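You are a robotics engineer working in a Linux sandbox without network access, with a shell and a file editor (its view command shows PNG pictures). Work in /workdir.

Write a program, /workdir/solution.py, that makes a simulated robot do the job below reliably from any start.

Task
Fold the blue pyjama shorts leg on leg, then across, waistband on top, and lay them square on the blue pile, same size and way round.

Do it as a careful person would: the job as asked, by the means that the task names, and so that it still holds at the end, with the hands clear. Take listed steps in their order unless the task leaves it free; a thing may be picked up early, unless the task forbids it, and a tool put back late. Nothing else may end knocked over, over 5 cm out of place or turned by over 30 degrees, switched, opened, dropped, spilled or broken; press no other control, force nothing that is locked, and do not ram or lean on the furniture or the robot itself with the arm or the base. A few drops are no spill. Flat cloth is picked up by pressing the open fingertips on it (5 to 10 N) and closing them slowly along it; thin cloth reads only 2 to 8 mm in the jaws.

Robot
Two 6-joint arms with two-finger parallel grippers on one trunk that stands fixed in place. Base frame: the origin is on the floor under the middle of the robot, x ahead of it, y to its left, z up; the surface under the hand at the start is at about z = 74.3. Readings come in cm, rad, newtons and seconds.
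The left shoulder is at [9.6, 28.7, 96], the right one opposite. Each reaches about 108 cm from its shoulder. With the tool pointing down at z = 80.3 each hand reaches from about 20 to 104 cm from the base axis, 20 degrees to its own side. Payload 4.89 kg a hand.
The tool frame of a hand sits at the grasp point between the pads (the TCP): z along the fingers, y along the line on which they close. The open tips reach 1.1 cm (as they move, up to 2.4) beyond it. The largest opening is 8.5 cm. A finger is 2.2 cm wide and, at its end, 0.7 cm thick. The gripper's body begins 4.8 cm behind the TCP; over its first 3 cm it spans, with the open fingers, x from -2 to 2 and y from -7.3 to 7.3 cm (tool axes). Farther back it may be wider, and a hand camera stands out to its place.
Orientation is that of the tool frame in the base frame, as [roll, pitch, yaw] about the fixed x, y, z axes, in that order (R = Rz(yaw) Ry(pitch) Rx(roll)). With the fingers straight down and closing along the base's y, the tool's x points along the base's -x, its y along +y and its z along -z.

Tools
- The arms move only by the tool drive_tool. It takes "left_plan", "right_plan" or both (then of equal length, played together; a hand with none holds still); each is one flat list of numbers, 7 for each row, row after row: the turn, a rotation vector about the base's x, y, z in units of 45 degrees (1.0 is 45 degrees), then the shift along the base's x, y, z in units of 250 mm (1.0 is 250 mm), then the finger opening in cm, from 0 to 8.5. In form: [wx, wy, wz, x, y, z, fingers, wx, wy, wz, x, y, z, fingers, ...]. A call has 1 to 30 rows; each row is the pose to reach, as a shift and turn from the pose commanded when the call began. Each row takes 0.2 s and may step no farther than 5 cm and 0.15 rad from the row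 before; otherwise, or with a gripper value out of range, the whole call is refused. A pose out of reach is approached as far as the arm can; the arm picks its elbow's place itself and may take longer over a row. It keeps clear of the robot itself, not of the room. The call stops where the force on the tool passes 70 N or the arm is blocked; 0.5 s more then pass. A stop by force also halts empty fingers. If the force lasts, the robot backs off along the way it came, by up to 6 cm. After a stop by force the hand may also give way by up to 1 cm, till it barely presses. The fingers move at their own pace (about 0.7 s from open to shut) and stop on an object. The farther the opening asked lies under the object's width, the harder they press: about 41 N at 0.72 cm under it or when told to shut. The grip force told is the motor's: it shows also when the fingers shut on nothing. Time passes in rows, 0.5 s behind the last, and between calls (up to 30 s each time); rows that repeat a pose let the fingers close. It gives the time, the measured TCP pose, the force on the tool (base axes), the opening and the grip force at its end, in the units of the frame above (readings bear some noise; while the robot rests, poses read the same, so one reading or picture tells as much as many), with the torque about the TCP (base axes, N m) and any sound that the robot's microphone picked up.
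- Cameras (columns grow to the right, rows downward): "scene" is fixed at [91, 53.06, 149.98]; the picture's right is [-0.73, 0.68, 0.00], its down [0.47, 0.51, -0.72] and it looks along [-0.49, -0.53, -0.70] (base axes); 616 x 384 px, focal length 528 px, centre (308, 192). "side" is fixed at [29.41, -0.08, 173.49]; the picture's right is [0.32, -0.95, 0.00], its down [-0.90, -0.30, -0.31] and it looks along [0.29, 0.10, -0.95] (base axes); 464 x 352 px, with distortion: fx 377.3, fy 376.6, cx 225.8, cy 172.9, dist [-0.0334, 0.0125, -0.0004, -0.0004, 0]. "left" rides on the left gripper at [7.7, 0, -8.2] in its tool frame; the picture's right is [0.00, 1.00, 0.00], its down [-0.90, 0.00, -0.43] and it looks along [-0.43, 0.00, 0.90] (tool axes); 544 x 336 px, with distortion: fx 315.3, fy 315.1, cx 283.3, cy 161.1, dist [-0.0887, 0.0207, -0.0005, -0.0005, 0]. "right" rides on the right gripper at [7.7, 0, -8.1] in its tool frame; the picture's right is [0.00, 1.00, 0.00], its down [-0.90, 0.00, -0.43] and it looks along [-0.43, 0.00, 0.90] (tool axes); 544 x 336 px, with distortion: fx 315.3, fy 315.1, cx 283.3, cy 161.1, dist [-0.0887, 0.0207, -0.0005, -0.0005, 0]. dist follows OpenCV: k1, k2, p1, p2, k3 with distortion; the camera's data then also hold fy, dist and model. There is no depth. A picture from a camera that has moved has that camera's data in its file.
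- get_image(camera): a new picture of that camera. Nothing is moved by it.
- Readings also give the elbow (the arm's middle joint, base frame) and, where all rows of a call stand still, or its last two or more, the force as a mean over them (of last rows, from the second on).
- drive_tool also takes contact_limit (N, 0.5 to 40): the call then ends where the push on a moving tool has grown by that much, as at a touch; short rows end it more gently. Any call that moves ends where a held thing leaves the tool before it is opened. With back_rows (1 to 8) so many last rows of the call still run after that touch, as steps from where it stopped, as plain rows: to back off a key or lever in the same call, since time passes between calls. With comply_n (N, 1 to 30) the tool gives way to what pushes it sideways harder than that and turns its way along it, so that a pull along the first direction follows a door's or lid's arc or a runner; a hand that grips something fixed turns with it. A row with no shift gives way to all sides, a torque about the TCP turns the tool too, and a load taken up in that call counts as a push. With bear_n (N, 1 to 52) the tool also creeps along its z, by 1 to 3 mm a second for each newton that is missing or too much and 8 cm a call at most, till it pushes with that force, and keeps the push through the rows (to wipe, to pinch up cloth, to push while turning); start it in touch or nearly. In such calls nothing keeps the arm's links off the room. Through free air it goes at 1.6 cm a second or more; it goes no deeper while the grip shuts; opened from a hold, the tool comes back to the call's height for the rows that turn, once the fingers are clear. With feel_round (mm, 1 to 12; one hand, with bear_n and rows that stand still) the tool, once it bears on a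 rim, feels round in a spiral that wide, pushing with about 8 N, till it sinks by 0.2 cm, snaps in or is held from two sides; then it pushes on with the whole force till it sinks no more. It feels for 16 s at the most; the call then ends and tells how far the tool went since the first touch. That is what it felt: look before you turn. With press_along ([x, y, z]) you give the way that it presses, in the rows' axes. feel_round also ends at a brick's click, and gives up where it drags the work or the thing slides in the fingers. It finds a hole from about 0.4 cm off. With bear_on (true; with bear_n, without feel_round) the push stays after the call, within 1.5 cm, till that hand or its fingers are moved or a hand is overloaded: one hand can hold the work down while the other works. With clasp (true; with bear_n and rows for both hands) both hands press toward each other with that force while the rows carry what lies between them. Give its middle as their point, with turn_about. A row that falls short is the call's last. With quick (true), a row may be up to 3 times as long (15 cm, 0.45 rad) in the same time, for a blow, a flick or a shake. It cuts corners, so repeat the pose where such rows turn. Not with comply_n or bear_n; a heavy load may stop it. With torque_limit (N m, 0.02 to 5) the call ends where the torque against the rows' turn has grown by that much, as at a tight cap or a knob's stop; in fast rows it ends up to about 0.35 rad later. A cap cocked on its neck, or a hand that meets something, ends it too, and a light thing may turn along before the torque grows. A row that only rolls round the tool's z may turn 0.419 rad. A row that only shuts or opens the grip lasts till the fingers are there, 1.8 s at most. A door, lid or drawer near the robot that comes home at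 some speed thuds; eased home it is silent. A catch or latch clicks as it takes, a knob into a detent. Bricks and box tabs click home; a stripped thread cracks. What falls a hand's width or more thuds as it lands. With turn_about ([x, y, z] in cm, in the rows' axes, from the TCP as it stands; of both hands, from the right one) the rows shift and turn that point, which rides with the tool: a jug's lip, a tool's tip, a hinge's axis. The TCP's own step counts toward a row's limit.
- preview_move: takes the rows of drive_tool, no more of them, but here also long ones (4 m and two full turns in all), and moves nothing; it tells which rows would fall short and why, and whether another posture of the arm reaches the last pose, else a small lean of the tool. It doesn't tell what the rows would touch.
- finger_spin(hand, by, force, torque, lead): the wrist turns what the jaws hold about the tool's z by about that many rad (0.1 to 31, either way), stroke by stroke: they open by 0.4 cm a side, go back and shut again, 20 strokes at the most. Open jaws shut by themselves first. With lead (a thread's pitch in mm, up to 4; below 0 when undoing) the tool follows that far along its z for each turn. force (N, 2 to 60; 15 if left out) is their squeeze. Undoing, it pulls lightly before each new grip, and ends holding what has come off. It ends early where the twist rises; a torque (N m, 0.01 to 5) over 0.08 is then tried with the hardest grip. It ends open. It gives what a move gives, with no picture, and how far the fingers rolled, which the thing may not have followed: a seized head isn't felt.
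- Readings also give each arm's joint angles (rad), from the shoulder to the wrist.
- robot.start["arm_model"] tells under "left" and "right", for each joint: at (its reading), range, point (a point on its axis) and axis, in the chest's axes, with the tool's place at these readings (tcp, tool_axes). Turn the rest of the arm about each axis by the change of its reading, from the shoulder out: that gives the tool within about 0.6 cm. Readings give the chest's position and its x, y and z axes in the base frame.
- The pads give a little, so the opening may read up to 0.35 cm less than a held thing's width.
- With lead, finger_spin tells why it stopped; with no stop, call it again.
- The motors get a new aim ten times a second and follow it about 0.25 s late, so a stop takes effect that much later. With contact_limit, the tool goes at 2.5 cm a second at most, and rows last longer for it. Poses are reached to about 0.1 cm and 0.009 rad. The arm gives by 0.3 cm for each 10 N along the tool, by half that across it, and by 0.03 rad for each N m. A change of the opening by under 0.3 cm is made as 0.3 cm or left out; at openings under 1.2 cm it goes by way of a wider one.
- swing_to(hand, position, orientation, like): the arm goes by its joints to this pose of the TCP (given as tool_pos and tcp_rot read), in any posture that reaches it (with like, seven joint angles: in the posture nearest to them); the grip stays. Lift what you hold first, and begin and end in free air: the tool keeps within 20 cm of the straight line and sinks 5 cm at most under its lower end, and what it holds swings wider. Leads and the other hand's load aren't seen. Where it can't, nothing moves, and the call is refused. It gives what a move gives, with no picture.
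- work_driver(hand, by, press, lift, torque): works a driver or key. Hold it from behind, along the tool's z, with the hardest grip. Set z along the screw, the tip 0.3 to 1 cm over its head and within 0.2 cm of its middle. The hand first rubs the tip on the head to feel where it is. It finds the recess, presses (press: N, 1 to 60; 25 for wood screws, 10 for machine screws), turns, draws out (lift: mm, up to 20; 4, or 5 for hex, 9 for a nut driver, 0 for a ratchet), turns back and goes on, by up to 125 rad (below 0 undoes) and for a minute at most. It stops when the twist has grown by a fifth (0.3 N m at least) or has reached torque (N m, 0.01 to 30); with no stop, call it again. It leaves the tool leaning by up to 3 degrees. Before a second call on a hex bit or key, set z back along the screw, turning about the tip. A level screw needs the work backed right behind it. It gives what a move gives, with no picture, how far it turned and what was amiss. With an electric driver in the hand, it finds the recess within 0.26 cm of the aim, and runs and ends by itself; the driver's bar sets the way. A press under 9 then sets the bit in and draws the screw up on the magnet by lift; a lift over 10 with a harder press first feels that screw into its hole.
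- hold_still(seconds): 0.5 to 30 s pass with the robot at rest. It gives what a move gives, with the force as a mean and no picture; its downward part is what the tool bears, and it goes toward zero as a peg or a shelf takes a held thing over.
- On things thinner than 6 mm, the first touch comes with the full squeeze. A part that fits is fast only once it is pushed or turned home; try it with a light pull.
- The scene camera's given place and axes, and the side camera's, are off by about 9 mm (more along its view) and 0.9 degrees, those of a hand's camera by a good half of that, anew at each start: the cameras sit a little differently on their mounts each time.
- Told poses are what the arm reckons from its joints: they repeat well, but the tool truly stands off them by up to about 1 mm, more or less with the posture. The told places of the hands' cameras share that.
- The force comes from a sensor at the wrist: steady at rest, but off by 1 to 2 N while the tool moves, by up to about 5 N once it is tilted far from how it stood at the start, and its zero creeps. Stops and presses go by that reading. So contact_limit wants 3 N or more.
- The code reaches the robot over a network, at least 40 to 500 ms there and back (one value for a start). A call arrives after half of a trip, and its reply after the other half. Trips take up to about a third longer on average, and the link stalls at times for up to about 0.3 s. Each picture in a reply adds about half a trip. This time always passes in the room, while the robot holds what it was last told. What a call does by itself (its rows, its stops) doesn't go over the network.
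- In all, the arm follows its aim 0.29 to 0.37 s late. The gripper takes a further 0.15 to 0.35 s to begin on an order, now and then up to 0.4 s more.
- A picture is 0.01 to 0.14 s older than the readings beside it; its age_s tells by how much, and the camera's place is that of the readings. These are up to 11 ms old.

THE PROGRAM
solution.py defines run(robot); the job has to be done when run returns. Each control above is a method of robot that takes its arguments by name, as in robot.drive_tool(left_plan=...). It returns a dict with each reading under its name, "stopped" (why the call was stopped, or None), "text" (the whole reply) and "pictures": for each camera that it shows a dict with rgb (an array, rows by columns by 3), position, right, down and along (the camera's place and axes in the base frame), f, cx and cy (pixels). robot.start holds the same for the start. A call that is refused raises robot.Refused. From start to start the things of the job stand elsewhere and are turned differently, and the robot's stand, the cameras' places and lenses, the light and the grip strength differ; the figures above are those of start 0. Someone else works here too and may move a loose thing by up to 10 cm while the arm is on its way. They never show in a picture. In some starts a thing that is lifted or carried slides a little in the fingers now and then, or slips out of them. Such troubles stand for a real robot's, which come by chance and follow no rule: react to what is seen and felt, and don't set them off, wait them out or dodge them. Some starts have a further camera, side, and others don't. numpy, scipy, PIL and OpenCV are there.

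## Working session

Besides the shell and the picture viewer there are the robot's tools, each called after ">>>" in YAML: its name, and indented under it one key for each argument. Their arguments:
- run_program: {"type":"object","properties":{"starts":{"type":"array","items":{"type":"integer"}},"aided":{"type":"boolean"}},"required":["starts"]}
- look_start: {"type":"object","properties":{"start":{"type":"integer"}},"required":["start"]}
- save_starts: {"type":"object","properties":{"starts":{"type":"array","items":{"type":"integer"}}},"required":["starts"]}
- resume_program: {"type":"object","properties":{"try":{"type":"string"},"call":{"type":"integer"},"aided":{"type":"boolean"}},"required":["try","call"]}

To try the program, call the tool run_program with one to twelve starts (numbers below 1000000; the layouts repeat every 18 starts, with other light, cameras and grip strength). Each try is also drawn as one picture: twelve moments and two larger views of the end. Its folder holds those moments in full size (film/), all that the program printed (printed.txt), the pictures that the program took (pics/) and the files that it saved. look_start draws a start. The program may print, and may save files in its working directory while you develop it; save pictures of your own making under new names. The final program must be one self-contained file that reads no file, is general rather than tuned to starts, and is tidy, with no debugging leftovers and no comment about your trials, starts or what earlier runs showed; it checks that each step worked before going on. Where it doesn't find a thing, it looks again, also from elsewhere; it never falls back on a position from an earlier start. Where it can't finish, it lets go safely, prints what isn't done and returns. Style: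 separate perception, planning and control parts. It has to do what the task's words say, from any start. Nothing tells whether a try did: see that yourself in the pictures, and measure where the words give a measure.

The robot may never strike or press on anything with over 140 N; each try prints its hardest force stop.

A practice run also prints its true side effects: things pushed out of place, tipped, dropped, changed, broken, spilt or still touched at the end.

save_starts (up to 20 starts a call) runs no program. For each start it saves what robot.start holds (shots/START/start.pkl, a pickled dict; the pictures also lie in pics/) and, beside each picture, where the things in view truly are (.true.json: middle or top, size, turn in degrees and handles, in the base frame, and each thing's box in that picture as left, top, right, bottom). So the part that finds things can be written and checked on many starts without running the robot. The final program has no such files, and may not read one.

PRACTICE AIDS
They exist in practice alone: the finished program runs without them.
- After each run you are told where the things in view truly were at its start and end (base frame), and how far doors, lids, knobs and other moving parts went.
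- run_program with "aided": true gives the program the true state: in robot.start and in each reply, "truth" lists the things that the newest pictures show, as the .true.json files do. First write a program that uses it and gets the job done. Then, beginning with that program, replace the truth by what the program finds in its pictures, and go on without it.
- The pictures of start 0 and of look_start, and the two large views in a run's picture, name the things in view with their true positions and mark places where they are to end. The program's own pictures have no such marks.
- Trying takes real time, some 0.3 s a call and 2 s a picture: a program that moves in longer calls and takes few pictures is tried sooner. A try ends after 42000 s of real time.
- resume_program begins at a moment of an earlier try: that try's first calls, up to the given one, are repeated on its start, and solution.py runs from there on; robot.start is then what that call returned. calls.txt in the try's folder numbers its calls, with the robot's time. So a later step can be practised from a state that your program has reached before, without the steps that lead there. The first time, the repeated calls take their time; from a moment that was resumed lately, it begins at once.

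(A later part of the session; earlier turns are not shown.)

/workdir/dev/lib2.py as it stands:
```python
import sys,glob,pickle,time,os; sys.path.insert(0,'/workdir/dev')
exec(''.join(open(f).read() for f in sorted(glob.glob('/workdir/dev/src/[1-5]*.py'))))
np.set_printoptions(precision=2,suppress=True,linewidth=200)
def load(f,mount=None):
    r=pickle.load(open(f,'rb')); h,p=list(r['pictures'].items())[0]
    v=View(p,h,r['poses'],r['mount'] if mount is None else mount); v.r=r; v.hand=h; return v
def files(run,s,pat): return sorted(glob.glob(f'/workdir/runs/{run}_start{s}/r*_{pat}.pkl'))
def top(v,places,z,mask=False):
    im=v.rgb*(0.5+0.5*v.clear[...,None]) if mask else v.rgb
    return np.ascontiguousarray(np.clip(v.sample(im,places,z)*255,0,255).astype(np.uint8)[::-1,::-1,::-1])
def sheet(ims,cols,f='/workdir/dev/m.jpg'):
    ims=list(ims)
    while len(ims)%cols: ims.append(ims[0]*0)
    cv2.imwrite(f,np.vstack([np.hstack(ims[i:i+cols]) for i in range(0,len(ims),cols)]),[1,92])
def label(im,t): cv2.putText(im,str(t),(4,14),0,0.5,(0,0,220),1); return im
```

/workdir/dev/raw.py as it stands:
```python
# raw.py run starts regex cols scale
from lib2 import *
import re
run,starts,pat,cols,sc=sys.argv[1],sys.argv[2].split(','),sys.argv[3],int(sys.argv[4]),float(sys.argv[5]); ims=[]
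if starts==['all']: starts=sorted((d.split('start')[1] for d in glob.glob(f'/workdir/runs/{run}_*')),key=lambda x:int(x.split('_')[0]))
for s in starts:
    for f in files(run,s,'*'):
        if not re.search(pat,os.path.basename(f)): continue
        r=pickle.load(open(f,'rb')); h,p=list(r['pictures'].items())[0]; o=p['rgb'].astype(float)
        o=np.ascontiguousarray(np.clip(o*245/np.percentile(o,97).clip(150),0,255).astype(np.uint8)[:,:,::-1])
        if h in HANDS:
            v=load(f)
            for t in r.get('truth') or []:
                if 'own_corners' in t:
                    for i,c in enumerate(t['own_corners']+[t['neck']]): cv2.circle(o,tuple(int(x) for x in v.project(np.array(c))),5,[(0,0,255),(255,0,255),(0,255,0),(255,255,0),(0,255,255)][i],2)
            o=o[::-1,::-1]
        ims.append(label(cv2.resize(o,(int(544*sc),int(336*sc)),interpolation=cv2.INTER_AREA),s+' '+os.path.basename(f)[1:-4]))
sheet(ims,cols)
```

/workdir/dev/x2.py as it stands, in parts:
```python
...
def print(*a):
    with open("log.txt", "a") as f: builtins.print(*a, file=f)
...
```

```bash
cd /workdir/dev; cat src/3_planning.py src/4_control.py; cat e14.py e8.py mkr.py tail.py
```

```text
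# ======================================================================================
# Planning
# ======================================================================================

MIN_STRETCH, MAX_STRETCH = 17.0, 79.0
MAX_ROLL = 168.0
PLANT_HEIGHT = 53.0


def interpolate(start, moves, step):
    """Rows of poses for each hand that takes part, through a series of moves."""
    hands = [hand for hand in HANDS if any(hand in move for move in moves)]
    rows = {hand: [start[hand]] for hand in hands}
    for move in moves:
        legs = {hand: (rows[hand][-1], move.get(hand, rows[hand][-1])) for hand in hands}
        count = 1
        for a, b in legs.values():
            turn = np.linalg.norm((b - a)[YAW:GAP])
            travel = distance(tool_frame(a)[0], tool_frame(b)[0])
            count = max(count, int(np.ceil(max(travel / step, turn / 7.5))))
        for hand, (a, b) in legs.items():
            rows[hand].extend(np.linspace(a, b, count + 1)[1:])
    return {hand: np.array(poses[1:]) for hand, poses in rows.items()}


def within_reach(hand, wanted, limit=MAX_STRETCH):
    """The pose, with the fingers leant from or to the shoulder as far as the reach demands."""
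    leans = sorted(range(-50, 81, 2), key=abs)
    options = np.tile(wanted, (len(leans), 1))
    options[:, LEAN] += np.outer(leans, unit(wanted[XY] - ARM_BASE[hand][XY]))
    stretch = Posture(hand, options).stretch
    return options[np.abs(stretch - np.clip(stretch, MIN_STRETCH + 5, limit)).argmin()]


def at_ease(hand, wanted):
    """The pose with the wrist drawn a little toward its own shoulder."""
    return within_reach(hand, pose(wanted[XY], wanted[Z], wanted[YAW],
                                   15 * unit(wanted[XY] - ARM_BASE[hand][XY]), wanted[GAP]))


def viewpoint(xy, z, yaw, tilt, lean=(0, 0)):
    """The pose that has the camera at a place, looking `tilt` ahead of straight down."""
    aimed = pose(xy, z, yaw, (tilt - 25.6) * toward(yaw) + lean, OPEN)
    tcp, axes = tool_frame(aimed)
    aimed[TIP] += aimed[TIP] - (tcp + axes @ CAMERA)
    return aimed


def drawn_in(hand, poses, limit=MAX_STRETCH):
    """The poses, moved together toward the shoulder until all are in reach."""
    poses = np.array(poses)
    while Posture(hand, poses).stretch.max() > limit:
        poses[..., XY] += unit(ARM_BASE[hand][XY] - np.atleast_2d(poses)[0, XY])
    return poses


def plan_overview(z):
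    """Moves that show the cameras the table from its front edge to its far left corner."""
    return [{hand: viewpoint((46, 27 * SIDE[hand]), z + 63, yaw, tilt) for hand, yaw in zip(HANDS, yaws)}
            for yaws, tilt in (((38, 58), 64), ((0, 0), 38), ((0, 0), 5))]


def plan_calibration(targets, z):
    """Groups of moves; within a group each camera turns about its own eye, above its target."""
    groups = []
    for height, aims in ((38, ((-85, 25), (-85, 0), (85, 0), (85, 25))), (25, ((85, 0), (-85, 0)))):
        poses = {}
        for hand, xy in targets.items():
            out = arm_bearing(hand, xy)
            poses[hand] = drawn_in(hand, [viewpoint(xy, z + height, out + yaw, 10, lean * toward(out))
                                          for yaw, lean in aims])
        groups.append([dict(zip(poses, both)) for both in zip(*poses.values())])
    return groups


@dataclass
class Table:
    """The room that there is to work in."""
    z: float
    front: Frame            # on the front edge, level with the left end of the pile
    depth: float
    plants: np.ndarray

    def margin(self, start, moves):
        """The least room (cm) left by a series of moves: to the reach, the other arm and the room."""
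        rows = interpolate(start, [{**start, **moves[0]}, *moves[1:]], 6)
        left, right = arms = [Posture(hand, rows[hand]) for hand in HANDS]
        apart = distance(left.balls[:, :, None], right.balls[:, None]) - left.radii[:, None] - right.radii
        margins = [apart.min() - 3]
        for arm in arms:
            margins += [MAX_STRETCH + 2 - arm.stretch.max(), arm.stretch.min() - MIN_STRETCH,
                        (MAX_ROLL - np.abs(arm.roll).max()) / 5,
                        (arm.balls[..., Z] - arm.radii).min() - self.z - 0.5,
                        self.depth - 2 - (self.front.local(arm.balls[..., XY])[..., 0] + arm.radii).max()]
            if len(self.plants):
                beside = cKDTree(self.plants).query(arm.balls[..., XY])[0] - 2
                over = arm.balls[..., Z] - self.z - PLANT_HEIGHT
                margins.append((np.hypot(beside.clip(0), over.clip(0)) - arm.radii).min())
        return min(margins)

    def choose(self, start, options):
        """The first series of moves that has room."""
        for moves in options:
            if self.margin(start, moves) >= 0:
                return moves
        raise Setback("the arms have no room for the next move")

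    def at(self, hand, a, b, height, yaw, gap=0.0, lean=0.0):
        """A pose `a` beyond the front edge and `b` left of the pile, leant as the reach demands."""
        xy = self.front.world((a, b))
        return within_reach(hand, pose(xy, self.z + height, self.front.heading + yaw,
                                       lean * unit(xy - ARM_BASE[hand][XY]), gap))

    def above(self, hand, place, height):
        """A pose from which a hand's camera looks down on a place."""
        wanted = viewpoint(place.world((-0.25 * height, 0)), self.z + height, place.heading, 22)
        return within_reach(hand, drawn_in(hand, wanted, MAX_STRETCH + 6))


def plan_grasps(table, start, wanted, flips=(0, 180)):
    """A move to hover over the wanted pinches, and the pinches, as little leant and turned as may be."""
    changes = sorted(product(flips, range(30, -41, -10), range(-75, 76, 15)),
                     key=lambda change: np.abs(change) @ (0.15, 1, 1.5))
    options = []
    for hand, p in wanted.items():
        yaws = [wrap(p[YAW] + flip + twist, arm_bearing(hand, p[XY])) for flip, _, twist in changes]
        poses = np.array([pose(p[XY], p[Z] + 0.02 * abs(lean), yaw, lean * toward(yaw), p[GAP])
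                          for yaw, (_, lean, _) in zip(yaws, changes)])
        arm = Posture(hand, poses)
        usable = np.flatnonzero((arm.stretch < MAX_STRETCH + 1) & (np.abs(arm.roll) < MAX_ROLL - 10))
        options.append([(rank, poses[rank]) for rank in usable[:12]])
    choices = (dict(zip(wanted, (p for _, p in ranked)))
               for ranked in sorted(product(*options), key=lambda ranked: sum(r for r, _ in ranked)))
    return table.choose(start, ([{hand: within_reach(hand, shifted(p, up=12, gap=OPEN))
                                  for hand, p in grasps.items()}, grasps] for grasps in choices))


def plan_slide(table, start, starts, ends):
    """Moves to hover over frames on the table, to touch them with both fingertips, and to shift them."""
    def touch(hand, at, twist, lean):
        yaw = wrap(ends[hand].heading + twist, arm_bearing(hand, ends[hand].origin)) + at.heading - ends[hand].heading
        return pose(at.origin, table.z + 0.2 + 0.02 * abs(lean), yaw, lean * toward(yaw), OPEN)

    changes = sorted(product((0, 180, 15, -15), range(-40, 51, 10)), key=lambda c: min(abs(c[0]), 35) + abs(c[1]))
    options = []
    for hand in starts:
        pairs = [np.array([touch(hand, at[hand], *change) for at in (starts, ends)]) for change in changes]
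        arms = [Posture(hand, pair) for pair in pairs]
        options.append([(rank, pair) for rank, (pair, arm) in enumerate(zip(pairs, arms))
                        if arm.stretch.max() < MAX_STRETCH + 1 and arm.stretch.min() > MIN_STRETCH + 3
                        and np.abs(arm.roll).max() < MAX_ROLL - 10][:10])
    choices = (dict(zip(starts, (pair for _, pair in ranked)))
               for ranked in sorted(product(*options), key=lambda ranked: sum(r for r, _ in ranked)))
    return table.choose(start, ([{hand: within_reach(hand, shifted(pair[0], up=10)) for hand, pair in pairs.items()},
                                 *({hand: pair[i] for hand, pair in pairs.items()} for i in (0, 1))]
                                for pairs in choices))


def plan_line(table, middle, span, height, yaw=35, lean=0):
    """Both hands level, on either side of a frame."""
    return {hand: within_reach(hand, pose(middle.world((0, SIDE[hand] * span / 2)), table.z + height,
                                          middle.heading - SIDE[hand] * yaw, lean * middle.axes[0]))
            for hand in HANDS}


# Held by both hems, the shorts are drawn on to the table toward the robot. The hands back up
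# as the insides of the legs touch down, so that these open out.
# Each entry: way drawn, height, slack between the hands.
OPEN_LAY = ((0, 54, 10), (4, 48, 10), (24, 30, 9), (32, 21, 2.5), (33, 15.5, 2.5), (27, 9, 2.5), (25, 4.5, 3))


def plan_open_lay(table, start, taut=64):
    return [plan_line(table, start.moved(-way), taut - slack, height, 50, max(0, height - 24))
            for way, height, slack in OPEN_LAY]


def place_open_lay(table, pile):
    """Where to begin laying the shorts open: clear of pile and plants, with the hems in easy reach."""
    pile_edge = cKDTree(pile.world(trace(FOLDED, 1)))
    best = max(3, 32 - table.front.world((0, 35))[0])
    places = sorted(product(range(0, 15), range(26, 42), range(-14, 7, 4)),
                    key=lambda p: p[0] + 0.2 * abs(p[1] - 34) + 0.25 * abs(p[2] + 2))
    for short, b, turn in places:
        hems = table.front.moved(best - short, b, turn)
        start = hems.moved(57)
        low = start.world([(-way, -28) for way in range(20, 50, 3)])
        far = max(distance(start.world((0, 27 * SIDE[hand])), ARM_BASE[hand][XY]) for hand in HANDS)
        if (pile_edge.query(low)[0].min() < 3 or far > 100
                or distance(hems.world((4, 0)), ARM_BASE["right"][XY]) > 97
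                or (distance(table.plants[:, None], start.world([(0, 30), (-6, 30)])) < 2).any()):
            continue
        moves = plan_open_lay(table, start)
        if table.margin(moves[0], moves) >= 0:
            return start
    raise Setback("there is no room to lay the shorts open")


# ======================================================================================
# Control
# ======================================================================================

GIVE = 0.03     # cm that the arm yields for each newton along the tool
EMPTY = 0.05    # shut jaws that read less hold nothing


class Arms:
    """Drives the hands through poses, and reads their senses."""

    def __init__(self, robot):
        self.robot = robot
        self.reading = robot.start
        self.gap = {hand: OPEN for hand in HANDS}
        self.mount = {hand: np.zeros(6) for hand in HANDS}
        self.holding = set()

    def _tool(self, hand):
        return (np.array(self.reading[f"{hand}_tool_pos"], float),
                Rotation.from_euler("xyz", self.reading[f"{hand}_tcp_rot"]).as_matrix())

    @property
    def poses(self):
        return {hand: pose_of_tool(hand, *self._tool(hand), self.gap[hand]) for hand in HANDS}

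    @property
    def span(self):
        return distance(*(p[TIP] for p in self.poses.values()))

    def push(self, hand):
        return self.reading[f"{hand}_contact_force"][Z]

    def thickness(self, hand):
        return self.reading[f"{hand}_opening"]

    def look(self, hand):
        picture = self.robot.get_image(camera=hand)["pictures"][hand]
        return View(picture, hand, self.poses, self.mount[hand])

    def _drive(self, rows, **options):
        plans = {}
        for hand, poses in rows.items():
            (tcp, axes), (tcps, all_axes) = self._tool(hand), tool_frame(poses)
            turns = Rotation.from_matrix(all_axes @ axes.T).as_rotvec(degrees=True)
            plans[f"{hand}_plan"] = np.c_[turns / 45, (tcps - tcp) / 25, poses[:, GAP]].ravel().tolist()
        try:
            self.reading = self.robot.drive_tool(**plans, **options)
        except self.robot.Refused as refusal:
            raise Setback(f"a move was refused: {refusal}") from refusal
        self.gap.update({hand: poses[-1, GAP] for hand, poses in rows.items()})

    def check_grips(self):
        for hand in sorted(self.holding):
            if self.thickness(hand) < EMPTY:
                raise Setback(f"there is no cloth in the {hand} hand")

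    def move(self, *moves, step=4.5):
        """Pass through the moves (poses by hand), and make sure that the hands arrive."""
        rows = interpolate(self.poses, moves, step)
        count = len(next(iter(rows.values())))
        wide_turn = any(np.ptp(poses[:, YAW:GAP], axis=0).sum() > 165 for poses in rows.values())
        for part in np.array_split(np.arange(count), np.ceil(count / (20 if wide_turn else 30))):
            self._drive({hand: poses[part] for hand, poses in rows.items()})
            self.check_grips()
            for hand, poses in rows.items():
                miss = self.poses[hand] - poses[part[-1]]
                if np.linalg.norm(miss[TIP]) > 1.5:
                    raise Setback(f"the {hand} hand fell short ({self.reading['stopped']})")

    def feel(self, move, force=3.5):
        """Move slowly until something resists; tell whether it did."""
        self._drive({hand: poses[:30] for hand, poses in interpolate(self.poses, [move], 0.5).items()},
                    contact_limit=force)
        return bool(self.reading["stopped"])

    def press(self, targets, force, clearance):
        """Set the fingertips down near these poses and press with a force; returns the surfaces' heights."""
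        self.move({hand: shifted(p, up=clearance + 3) for hand, p in targets.items()},
                  {hand: shifted(p, up=clearance) for hand, p in targets.items()}, step=3.5)
        rest = {hand: self.push(hand) for hand in targets}
        if clearance < 2.5:
            self.move(targets, step=0.7)
        for attempt in range(10):
            pushes = {hand: self.push(hand) - rest[hand] for hand in targets}
            amiss = {hand: push - force for hand, push in pushes.items() if abs(push - force) > 0.3 * force}
            if not amiss:
                return {hand: self.poses[hand][Z] + GIVE * push for hand, push in pushes.items()}
            if clearance >= 2.5 and attempt % 3 == 0 and max(pushes.values()) < 1.5:
                self.feel({hand: shifted(p, up=-clearance) for hand, p in targets.items()})
            else:
                self.move({hand: shifted(self.poses[hand], up=1.2 * GIVE * excess)
                           for hand, excess in amiss.items()})
        raise Setback("the fingertips found nothing to press on")

    def slide(self, starts, ends, force):
        """Press the fingertips on the cloth, and shift and turn it along what it lies on."""
        self.press(starts, force, 2)
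        ends = {hand: shifted(p, up=self.poses[hand][Z] - p[Z]) for hand, p in ends.items()}
        self.move(ends, step=1.5)
        self.move({hand: shifted(p, up=4) for hand, p in ends.items()},
                  {hand: at_ease(hand, shifted(p, up=10)) for hand, p in ends.items()})

    def pinch(self, grasps, force=6.5, clearance=2.0):
        """Press the open fingertips on the cloth and close them along it; returns the hands that missed."""
        self.press(grasps, force, clearance)
        pressed = {hand: self.poses[hand] for hand in grasps}
        rows = {hand: np.array([shifted(p, gap=gap) for gap in np.linspace(p[GAP], 1.6, 6)])
                for hand, p in pressed.items()}
        for poses in rows.values():
            poses[-1, Z] += GIVE * (force - 3)
            poses[::2, YAW] += 0.8      # rows that only close the fingers would wait for them
        self._drive(rows)
        self.reading = self.robot.drive_tool(**{f"{hand}_plan": [0.0] * 7 for hand in grasps})
        self.gap.update(dict.fromkeys(grasps, 0.0))
        missed = [hand for hand in grasps if self.thickness(hand) < EMPTY]
        self.holding |= set(grasps) - set(missed)
        if missed:
            self.move({hand: shifted(self.poses[hand], up=4) for hand in missed})
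        return missed

    def tighten(self, longest, slack):
        """Draw the hands apart until the cloth between them is taut, then ease it."""
        left, right = self.poses.values()
        way = unit(left[XY] - right[XY])

        def apart(by):
            return {hand: shifted(p, SIDE[hand] * way * by / 2) for hand, p in self.poses.items()}

        if longest > self.span + 0.5 and self.feel(apart(longest - self.span), force=3):
            self.move(apart(-slack))
        self.check_grips()

    def release(self, ways, gap=4.0):
        """Open the fingers a little, slide them off the cloth along these bearings, and lift them."""
        self.holding -= set(ways)
        self.move({hand: shifted(self.poses[hand], gap=gap) for hand in ways})
        here = self.poses
        self.move(*({hand: within_reach(hand, shifted(here[hand], out * toward(way), up))
                     for hand, way in ways.items()} for out, up in ((1.5, 0.3), (3, 1), (3.5, 4))),
                  {hand: at_ease(hand, shifted(here[hand], 3 * toward(way), 9)) for hand, way in ways.items()})
V = dict(drag=38, waist=(5, 8.5, 12), skew=6, cross=(1.5, 8.5, 14))
def go(spy):
    j, s = restore(spy); a, t = j.arms, j.table; T = a.span + .5
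    j.hold_wide = lambda: T
    def tag(t): spy.tag = t
    old = a.tighten
    def tighten(*x): old(*x); spy.get_image("scene")
    a.tighten = tighten
    tag("open"); r = j.lay_open()
    tag("join"); r = j.join_legs(*r)
    tag("halve"); r = j.halve(*r)
    tag("cross"); j.fold_on_pile(*r)
    tag("end"); c = j.pile.world((-13.5, -15))
    j.travel({"left": j.table.at("left", 15, 35, 25, 0, OPEN), "right": within_reach("right", viewpoint(c, j.table.z + 40, 90, 5))}); a.look("right")
V = {}
LAYS = [("A", ((31, 23, 4, 50, 0), (31, 19, 4, 50, 0), (22, 13, 4, 50, 0), (19, 5, 4, 50, 0), (23, 2, 8, 50, 0))),
        ("B", ((31, 21, 1.5, 50, 0), (32, 15, 1.5, 50, 0), (23, 10, 1.5, 50, 0), (20, 5, 3, 50, 0), (23, 2, 8, 50, 0))),
        ("C", ((31, 21, 1.5, 95, -20), (32, 15, 1.5, 95, -20), (23, 10, 1.5, 95, -20), (20, 5, 3, 95, -20), (23, 2, 8, 80, -20))),
        ("D", ((33, 21, 1.5, 80, 0), (33, 17, 1.5, 80, 0), (17, 9, 1.5, 80, 0), (17, 5, 3, 80, 0), (23, 2, 8, 70, 0)))]
def go(spy):
    j = spy.job = Job(spy); arms = j.arms
    k = int(np.argmin(abs(np.array(SIG) - spy.start["pictures"]["scene"]["position"][0])))
    V.update(lays=[LAYS[0]] + [LAYS[1 + (k // 3 + i) % 3] for i in range(3)], drag=38, bear=k % 2, waist=[(5, 7, 10), (7, 8.5, 14), (3, 8.5, 14)][k % 3], skew=6, cross=(1.5, 8.5, 14))
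    log("variant", k, V)
    def tag(t): spy.tag = t
    old = arms.tighten
    def tighten(*a): old(*a); spy.tag == "halve" and (spy.get_image("scene"), spy.get_image("side"))
    arms.tighten = tighten
    tag("survey"); heap = j.survey(); log(j.table.z, j.table.front, j.table.depth, len(j.table.plants), j.table.plants.mean(0), j.pile)
    tag("lowest"); j.take_heap(heap); j.take_lowest()
    tag("open"); r = j.lay_open()
    tag("join"); r = j.join_legs(*r)
    tag("halve"); r = j.halve(*r)
    tag("cross"); j.fold_on_pile(*r)
    tag("end"); c = j.pile.world((-13.5, -15)); spy.get_image("scene")
    for yaw in (90, -60):
        j.travel({"left": j.table.at("left", 15, 35, 25, 0, OPEN), "right": within_reach("right", viewpoint(c, j.table.z + 40, yaw, 5))}); arms.look("right")
# mkr.py run exp.py -> solution.py that restores the survey of that run's starts (for resume_program)
import sys,glob,pickle,re,numpy as np
S={}
for d in glob.glob(f'/workdir/runs/{sys.argv[1]}_*'):
    l=[l for l in open(d+'/log.txt') if re.match(r'\d\d\.\d+ Frame',l)]
    if not l: continue
    n=[float(x) for x in re.findall(r'-?\d+\.?\d*',l[0].replace('float64',''))]
    R={h:pickle.load(open(sorted(glob.glob(d+f'/r*_{h}_*.pkl'))[-1],'rb')) for h in ('left','right')}
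    S[float(pickle.load(open('/workdir/shots/%s/start.pkl'%d.split('start')[1],'rb'))['pictures']['scene']['position'][0])]=(int(d.split('start')[1]),n,{h:R[h]['mount'].tolist() for h in R})
src=''.join(open(f).read() for f in sorted(glob.glob('/workdir/dev/src/[1-5]*.py')))
open('/workdir/solution.py','w').write(src+open('/workdir/dev/tail.py').read()+f'STATE={S}\n'+'''
def restore(spy):
    j = spy.job = Job(spy); a = j.arms
    if "left_tool_pos" not in a.reading: a.reading = spy.r.hold_still(seconds=0.5)
    cx = spy.r.get_image(camera="scene")["pictures"]["scene"]["position"][0]; spy.n += 1
    s, n, m = STATE[min(STATE, key=lambda c: abs(c - cx))]
    j.table = Table(n[0], Frame(np.array(n[1:3]), n[3]), n[4], np.array([n[6:8] + 8 * toward(q) for q in range(0, 360, 20)])); j.pile = Frame(np.array(n[8:10]), n[10])
    for h in HANDS:
        a.mount[h] = np.array(m[h]); w = a.thickness(h); a.gap[h] = 0.0 if w < 1.3 else min(w, OPEN)
        if EMPTY < w < 1.3: a.holding.add(h)
    return j, s
'''+open('/workdir/dev/'+sys.argv[2]).read())


# ---- dev wrapper
import pickle, time, traceback, inspect, builtins
def log(*a):
    with open("log.txt", "a") as f: builtins.print(*a, file=f)
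np.set_printoptions(precision=2, suppress=True, linewidth=200)
class Spy:
    def __init__(s, robot): s.r = robot; s.start = robot.start; s.Refused = robot.Refused; s.n = 0; s.t0 = time.time(); s.truth = None; s.job = None; s.tag = ""; s.note(robot.start)
    def where(s): return "/".join(f.function for f in inspect.stack(0)[::-1] if f.filename == inspect.stack(0)[0].filename and f.function not in ("run", "where", "_drive", "drive_tool", "get_image", "look", "go", "<module>"))
    def note(s, r):
        for t in r.get("truth") or []:
            if "lies_open" in t: s.truth = t
    def drive_tool(s, **kw):
        r = s.r.drive_tool(**kw); s.n += 1
        n = len(kw.get("left_plan", kw.get("right_plan"))) // 7
        log(f"{s.n} t={r['t']:.0f} {s.tag}:{s.where()} n={n}", *(f"| {h[0]} {np.array(r[h+'_tool_pos'])} F{np.array(r[h+'_contact_force'])} w{r[h+'_opening']} g{r[h+'_gripper_force']}" for h in HANDS if h + "_plan" in kw), "STOP " + r["stopped"][:70] if r["stopped"] else "")
        with open("text.txt", "a") as f: f.write(f"--- {s.n}\n{r['text']}\n")
        return r
    def get_image(s, camera):
        r = s.r.get_image(camera=camera); s.n += 1; s.note(r); j = s.job
        d = dict(r, where=s.where(), poses=j.arms.poses, mount=j.arms.mount.get(camera))
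        pickle.dump(d, open(f"r{s.n:03d}_{camera}_{s.tag or s.where().split('/')[-1]}.pkl", "wb")); return r
    def __getattr__(s, k): s.n += 1; return getattr(s.r, k)
def run(robot):
    spy = Spy(robot)
    try: go(spy)
    except Exception as e: log(traceback.format_exc()); builtins.print(repr(e)[:200])
    log("real", time.time() - spy.t0)
```

```bash
cd /workdir/dev; python raw.py 027 4 'open|join|halve|cross|end' 2 1.2; cat ../runs/027_start4/log.txt | cut -c1-250
```

```text
2 t=126 open:lay_open/move n=6 | l [ 81.52  45.83 130.34] F[ 0.3 -0.7 -1.6] w0.31 g39.9 | r [ 77.52  -9.24 130.2 ] F[ 0.6 -0.2 -1.9] w0.21 g94.9 
3 t=128 open:lay_open/move n=6 | l [102.18  44.8  129.52] F[ 1.  -0.5 -1.4] w0.31 g40.0 | r [ 98.13 -11.42 129.33] F[ 0.4 -0.5 -1.8] w0.21 g94.2 
4 t=133 open:lay_open/move n=15 | l [72.66 50.62 97.45] F[ 0.2 -1.4 -0.6] w0.31 g40.5 | r [ 68.23 -12.57  97.58] F[ 0.4  1.3 -0.6] w0.21 g94.3 
5 t=135 open:lay_open/move n=9 | l [79.5  49.97 81.12] F[-0.1  0.   0.4] w0.31 g40.4 | r [ 75.17 -12.87  81.05] F[ 0.3  0.  -0.1] w0.21 g94.3 
6 t=137 open:lay_open/release/move n=1 | l [79.5  50.   80.97] F[ 0.2 -0.4  0.2] w4.0 g0.1 | r [ 75.14 -12.92  80.91] F[ 0.5 -0.3  0.4] w4.0 g0.2 
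7 t=139 open:lay_open/release/move n=6 | l [78.15 52.81 89.89] F[ 0.7 -0.1  0. ] w4.0 g0.0 | r [ 73.35 -15.83  89.82] F[ 0.6 -0.4 -0.3] w4.0 g0.1 
8 t=142 open:lay_open/see/travel/move n=13 | l [ 56.01  19.98 127.38] F[ 0.6  0.1 -0.4] w8.53 g0.0 | r [ 72.78 -27.28 100.24] F[-0.1 -0.5 -0.2] w8.53 g0.0 
10 t=144 open:lay_open/see/travel/move n=4 | l [ 69.96  19.12 127.63] F[ 0.  -0.1  0.2] w8.53 g0.0 | r [ 72.77 -27.17 100.24] F[-0.3 -0.3  0.3] w8.53 g0.1 
# open 1397 [-7.05 -1.53]
# [([-31.0, 15.0], -22), ([-32.0, -17.0], 38)]
12 t=148 join:join_legs/move n=11 | l [73.69 41.6  85.73] F[ 0.4 -0.7  0.3] w8.53 g0.0 | r [67.97 -2.47 85.44] F[ 0.2 -0.4  0.3] w8.53 g0.0 
13 t=149 join:join_legs/slide/press/move n=3 | l [73.64 41.53 77.8 ] F[ 0.  -0.1  0.2] w8.53 g0.1 | r [68.03 -2.56 77.35] F[ 0.  -0.6  0.3] w8.53 g0.1 
14 t=150 join:join_legs/slide/press/move n=3 | l [73.59 41.6  75.95] F[-0.9 -0.1  7.7] w8.53 g1.9 | r [68.   -2.59 75.67] F[0.1 0.3 2.9] w8.55 g0.5 
15 t=151 join:join_legs/slide/press/move n=1 | r [68.05 -2.6  75.57] F[ 0.4 -0.8  5.7] w8.55 g2.0 
16 t=152 join:join_legs/slide/press/move n=1 | r [68.04 -2.58 75.55] F[ 0.4 -1.2  6.1] w8.55 g3.1 
17 t=155 join:join_legs/slide/move n=13 | l [59.21 29.51 75.78] F[1.9 0.7 2.6] w8.53 g1.2 | r [56.55 12.56 75.59] F[ 2.  -2.3  6.7] w8.53 g0.8 
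18 t=157 join:join_legs/slide/move n=6 | l [58.57 29.47 85.89] F[ 0.3  0.5 -0.1] w8.53 g0.1 | r [56.16 12.52 85.17] F[ 0.9 -0.2 -0.6] w8.53 g0.0 
19 t=160 join:join_legs/see/travel/move n=11 | l [ 51.16  21.99 131.57] F[ 0.5 -0.1 -0.3] w8.53 g0.0 | r [ 72.76 -27.18 100.21] F[ 0.1  0.1 -0.3] w8.53 g0.0 
Traceback (most recent call last):
  File "solution.py", line 1104, in run
    try: go(spy)
         ~~^^^^^
  File "solution.py", line 1128, in go
    tag("join"); r = j.join_legs(*r)
                     ~~~~~~~~~~~^^^^
  File "solution.py", line 991, in join_legs
    raise Setback("the legs would not lie side by side")
<run_path>.Setback: the legs would not lie side by side

real 219.19049048423767
```

View /workdir/dev/m.jpg

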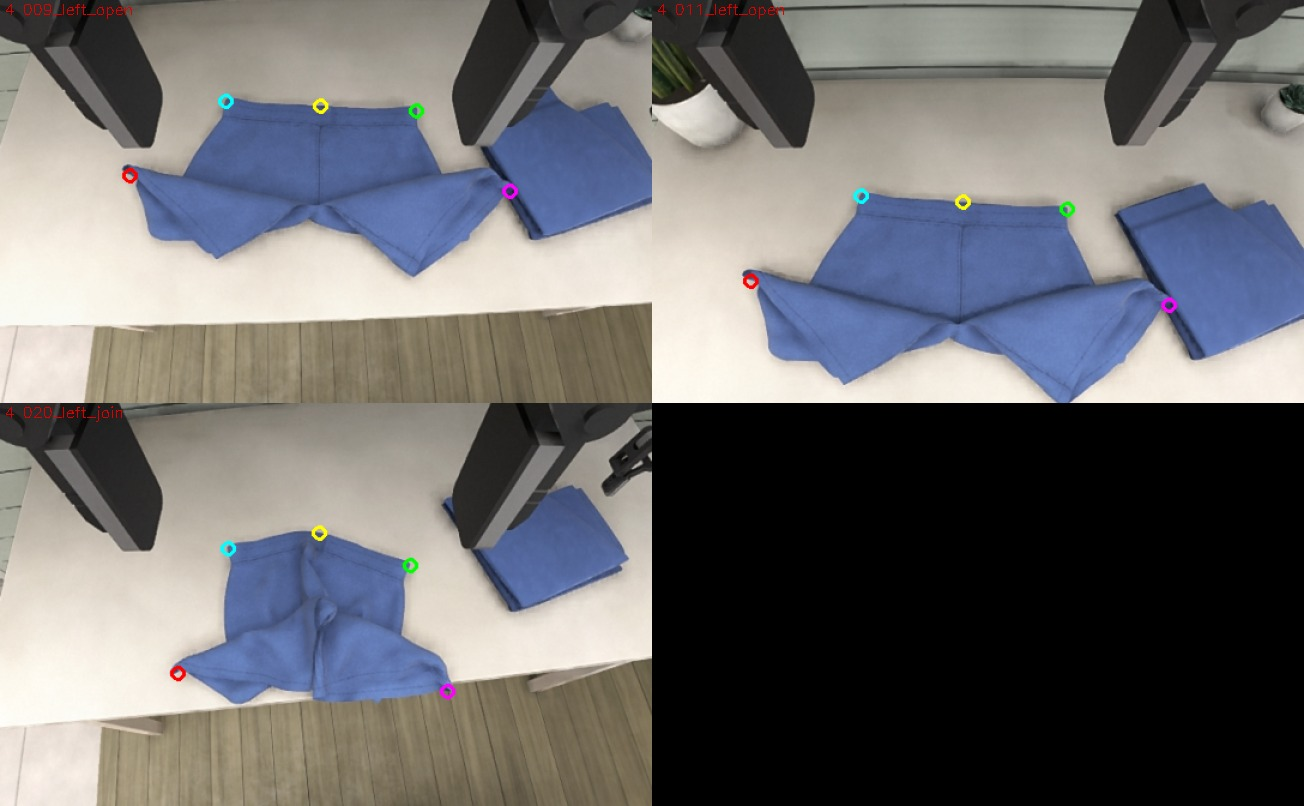

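```bash
cd /workdir; ls runs | cut -d_ -f1 | uniq -c | tr '\n' ' '; ls dev
```

```text
      1 002       1 003       4 004      12 006      12 007       6 008       3 009      12 010      12 011       1 012       1 013       1 014       1 015       1 016       1 017       1 018       1 019       1 020       1 021       1 022       1 023      12 024      12 025       1 026       1 027 base.py
core.py
dry.py
e1.py
e10.py
e11.py
e12.py
e13.py
e14.py
e2.py
e3.py
e4.py
e5.py
e6.py
e7.py
e8.py
e9.py
ed.py
lay.pkl
lg.py
lib.py
lib2.py
m.jpg
m.py
m1.jpg
mk.py
mkr.py
o.py
ort.py
p.py
raw.py
scene0.jpg
scene1.jpg
sd.py
sheet.py
side0.jpg
side1.jpg
src
src_009
src_011
t1.py
t2.py
t3.py
t4.py
t5.py
t6.py
t7.py
t8.py
tail.py
truths.py
vis.py
why.py
x.py
x2.py
```

```bash
cd /workdir/dev; which gcc cc g++ clang tcc rustc go; python -c "import numba" ; python -c "import mujoco"; pip list 2>/dev/null | head -40; cat e11.py; cat e12.py; cat e13.py; ls ../runs/023*/ ../runs/026*/
```

```text
def go(spy):
    j, s = restore(spy); a, t = j.arms, j.table; m = plan_spread(t)[0]; H = t.front.heading
    def tag(x): spy.tag = x
    def mv(*x, **k): log("margin", round(t.margin(a.poses, x))); a.move(*x, **k)
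    W = np.array([max(52, 86 - t.front.origin[0]), 32.0])
    def line(d, z, span=55, yaw=50): return plan_line(t, W - (d, 0), 0, span, z, yaw)
    tag("tent"); mv(line(20, 46)); a.tighten(66, 0.5); S = a.span; log("# span", S)
    mv(line(-2, 46), line(0, 40), line(22, 22), line(28, 18, S - 1), step=3.5); spy.get_image("scene"); a.look("right")
    mv(line(27, 14, S - 1), line(20, 4, S - 1), step=2); spy.get_image("scene"); a.look("right")
    mv(line(22, 1.5, S - 1), line(36, 1.5, S - 2), line(46, 1.2, S - 8), step=3)
    a.release({h: H + SIDE[h] * 130 for h in HANDS})
    tag("flat"); mv({"left": t.above("left", t.front.world(W - (30, 0)), 50), "right": t.at("right", 20, -12, 25, 0, OPEN)}); a.look("left")
def go(spy):
    j, s = restore(spy); a, t = j.arms, j.table; m = plan_spread(t)[0]; H = t.front.heading
    def tag(x): spy.tag = x
    def mv(*x, **k): log("margin", round(t.margin(a.poses, x))); a.move(*x, **k)
    W = np.array([max(52, 92 - t.front.origin[0]), 35.0])
    def line(d, z, span=55, yaw=50): return plan_line(t, W - (d, 0), 0, span, z, yaw)
    def see(): mv({"left": t.above("left", t.front.world(W - (42, 0)), 58), "right": t.at("right", 20, -12, 25, 0, OPEN)}); return j.shorts_in([a.look("left")], t.front.world(W - (28, 0)), 45)
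    tag("tent"); mv(line(22, 54), line(0, 54, 54))
    mv(line(4, 48), line(24, 30), line(30, 21, 61), step=3.5)
    mv(line(29, 15, 61), line(24, 5, 60), line(26, 2, 58), line(38, 1.5, 55), line(48, 1.2, 48), step=2.5)
    a.release({h: H + SIDE[h] * 130 for h in HANDS})
    tag("flat"); sh = see()
    L = t.front.local(sh.edge); top = L[:, 0].max(); Wc = L[L[:, 0] > top - 6]; N = t.front.world((top, (Wc[:, 1].min() + Wc[:, 1].max()) / 2))
    Q = L[(L[:, 0] < top - 20) & (abs(L[:, 1] - W[1]) < 10)]; C = t.front.world(Q[Q[:, 0].argmax()]); F = Frame(C, bearing(N - C)); P = F.local(sh.points)
    I = {h: F.local(Patch(sh.points[(P[:, 1] * SIDE[h] > 0) & (P[:, 0] < -5)], None, True).corner(F.heading + 180 + SIDE[h] * 35).tip) for h in HANDS}; log("#", F.local(N), I)
    x = -46 + F.local(N)[0]
    p = {h: pose(F.world(I[h] + (3.2, SIDE[h] * 2.2)), t.z + 0.7, F.heading - 90 * SIDE[h], -30 * SIDE[h] * F.axes[1], 1.5) for h in HANDS}
    mv({h: shifted(q, up=12) for h, q in p.items()}); log("#", a.press(p, 4, 2)); here = a.poses
    q = {h: within_reach(h, shifted(here[h], F.world((x, SIDE[h] * 2.4)) - here[h][XY])) for h in HANDS}
    for h in HANDS: q[h][Z] += 0.02 * distance(q[h][LEAN], here[h][LEAN])
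    mv(q, step=1.5); a.look("right"); mv({h: shifted(q[h], up=3) for h in HANDS}, {h: within_reach(h, shifted(q[h], 10 * SIDE[h] * F.axes[1], up=10)) for h in HANDS})
    sh = see(); P = F.local(sh.points); P = P[abs(P[:, 1]) < 4]; N = F.world((P[:, 0].max(), 0)); x = max(P[P[:, 1] > 1.5, 0].min(), P[P[:, 1] < -1.5, 0].min()) + 4.2; log("#", P[:, 0].max(), P[:, 0].min())
    tag("centre"); hover, g = plan_grasps(t, a.poses, {"right": pose(F.world((x - 1, 0)), t.z + 0.2, F.heading, gap=8.5), "left": pose(N - 5 * F.axes[0], t.z + 0.2, F.heading, gap=7)})
    a.move(hover); a.look("right"); a.pinch(g, force=10); a.look("left"); a.look("right"); log("# w", a.thickness("left"), a.thickness("right"))
    l, r = g["left"][XY], g["right"][XY]; E = Frame((l + r) / 2, bearing(l - r) - 90)
    def hands(at, span, z, lean=0): return {h: within_reach(h, pose(at.world((0, SIDE[h] * span / 2)), t.z + z, p[YAW], lean * at.axes[0])) for h, p in g.items()}
    span = a.span - 1
    mv(hands(E.moved(5), span, 25), hands(E.moved(27), span, 32), step=3.5); a.tighten(span + 6, 1); span = a.span; log("# span", span, distance(l, r)); spy.get_image("scene")
    mv(hands(E.moved(30), span, 30), hands(E.moved(26), span, 24), hands(E.moved(3), span, 3, 30), hands(E.moved(1), span, 1.2, 30), step=3)
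    a.release({h: E.heading + 180 for h in HANDS}, gap=3)
    tag("half"); mv({"left": t.above("left", t.front.world(W - (42, 15)), 54), "right": t.at("right", 20, -22, 25, 0, OPEN)}); a.look("left"); spy.get_image("scene")
def go(spy):
    j, s = restore(spy); a, t = j.arms, j.table; a.holding.clear()
    def pv(name, *moves):
        rows = interpolate(a.poses, moves, 400); rows = {h: np.array([m[h] for m in moves]) for h in HANDS}; plans = {}
        for hand, poses in rows.items():
            (tcp, axes), (tcps, all_axes) = a._tool(hand), tool_frame(poses)
            plans[f"{hand}_plan"] = np.c_[Rotation.from_matrix(all_axes @ axes.T).as_rotvec(degrees=True) / 45, (tcps - tcp) / 25, poses[:, GAP]].ravel().tolist()
        l, r = [Posture(h, rows[h]) for h in HANDS]; ap = (distance(l.balls[:, :, None], r.balls[:, None]) - l.radii[:, None] - r.radii).min((1, 2))
        log("#", name, "apart", ap.round(), "stretch", l.stretch.round(), spy.r.preview_move(**plans)["text"][:330])
    for x, lean, back in ((33, 30, 0), (33, 30, 20), (42, 30, 0), (60, 30, 0), (60, 15, 0), (42, 38, 0)):
        pv((x, lean, back), *({h: pose((x, 15.5 + SIDE[h] * d), t.z + 1, -90 * SIDE[h], (-back, -lean * SIDE[h]), 1.5) for h in HANDS} for d in (14, 10, 8, 6, 5, 4, 3, 2)))
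../runs/023_start14/:
calls.txt
film
film.png
log.txt
pics
printed.txt
r008_left_flat.pkl
r015_right_flat.pkl
r018_left_flat.pkl
r020_right_centre.pkl
r027_left_centre.pkl
r028_right_centre.pkl
r032_scene_centre.pkl
r037_left_half.pkl
r038_scene_half.pkl
solution.py
text.txt

../runs/026_start4/:
calls.txt
film
film.png
log.txt
pics
printed.txt
r004_scene_hang.pkl
r007_scene_w31-21.pkl
r009_scene_w32-15.pkl
r011_scene_w23-10.pkl
r013_scene_w20-5.pkl
r015_scene_w23-2.pkl
r017_scene_w38-1.pkl
r019_scene_up.pkl
r021_scene_w40-21.pkl
r023_scene_w38-14.pkl
r025_scene_w33-8.pkl
r027_scene_w30-2.pkl
solution.py
text.txtwhich: no gcc in (/usr/local/sbin:/usr/local/bin:/usr/sbin:/usr/bin:/sbin:/bin)
which: no cc in (/usr/local/sbin:/usr/local/bin:/usr/sbin:/usr/bin:/sbin:/bin)
which: no g++ in (/usr/local/sbin:/usr/local/bin:/usr/sbin:/usr/bin:/sbin:/bin)
which: no clang in (/usr/local/sbin:/usr/local/bin:/usr/sbin:/usr/bin:/sbin:/bin)
which: no tcc in (/usr/local/sbin:/usr/local/bin:/usr/sbin:/usr/bin:/sbin:/bin)
which: no rustc in (/usr/local/sbin:/usr/local/bin:/usr/sbin:/usr/bin:/sbin:/bin)
which: no go in (/usr/local/sbin:/usr/local/bin:/usr/sbin:/usr/bin:/sbin:/bin)
Traceback (most recent call last):
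  File "<string>", line 1, in <module>
    import numba
ModuleNotFoundError: No module named 'numba'
```

```bash
cd /workdir/dev; python -c "import mujoco; print(mujoco.__version__)"; python raw.py 026 4 'scene' 4 0.8; cp m.jpg m1.jpg; python raw.py 023 14 '.' 3 0.9
```

```text
3.10.0
```

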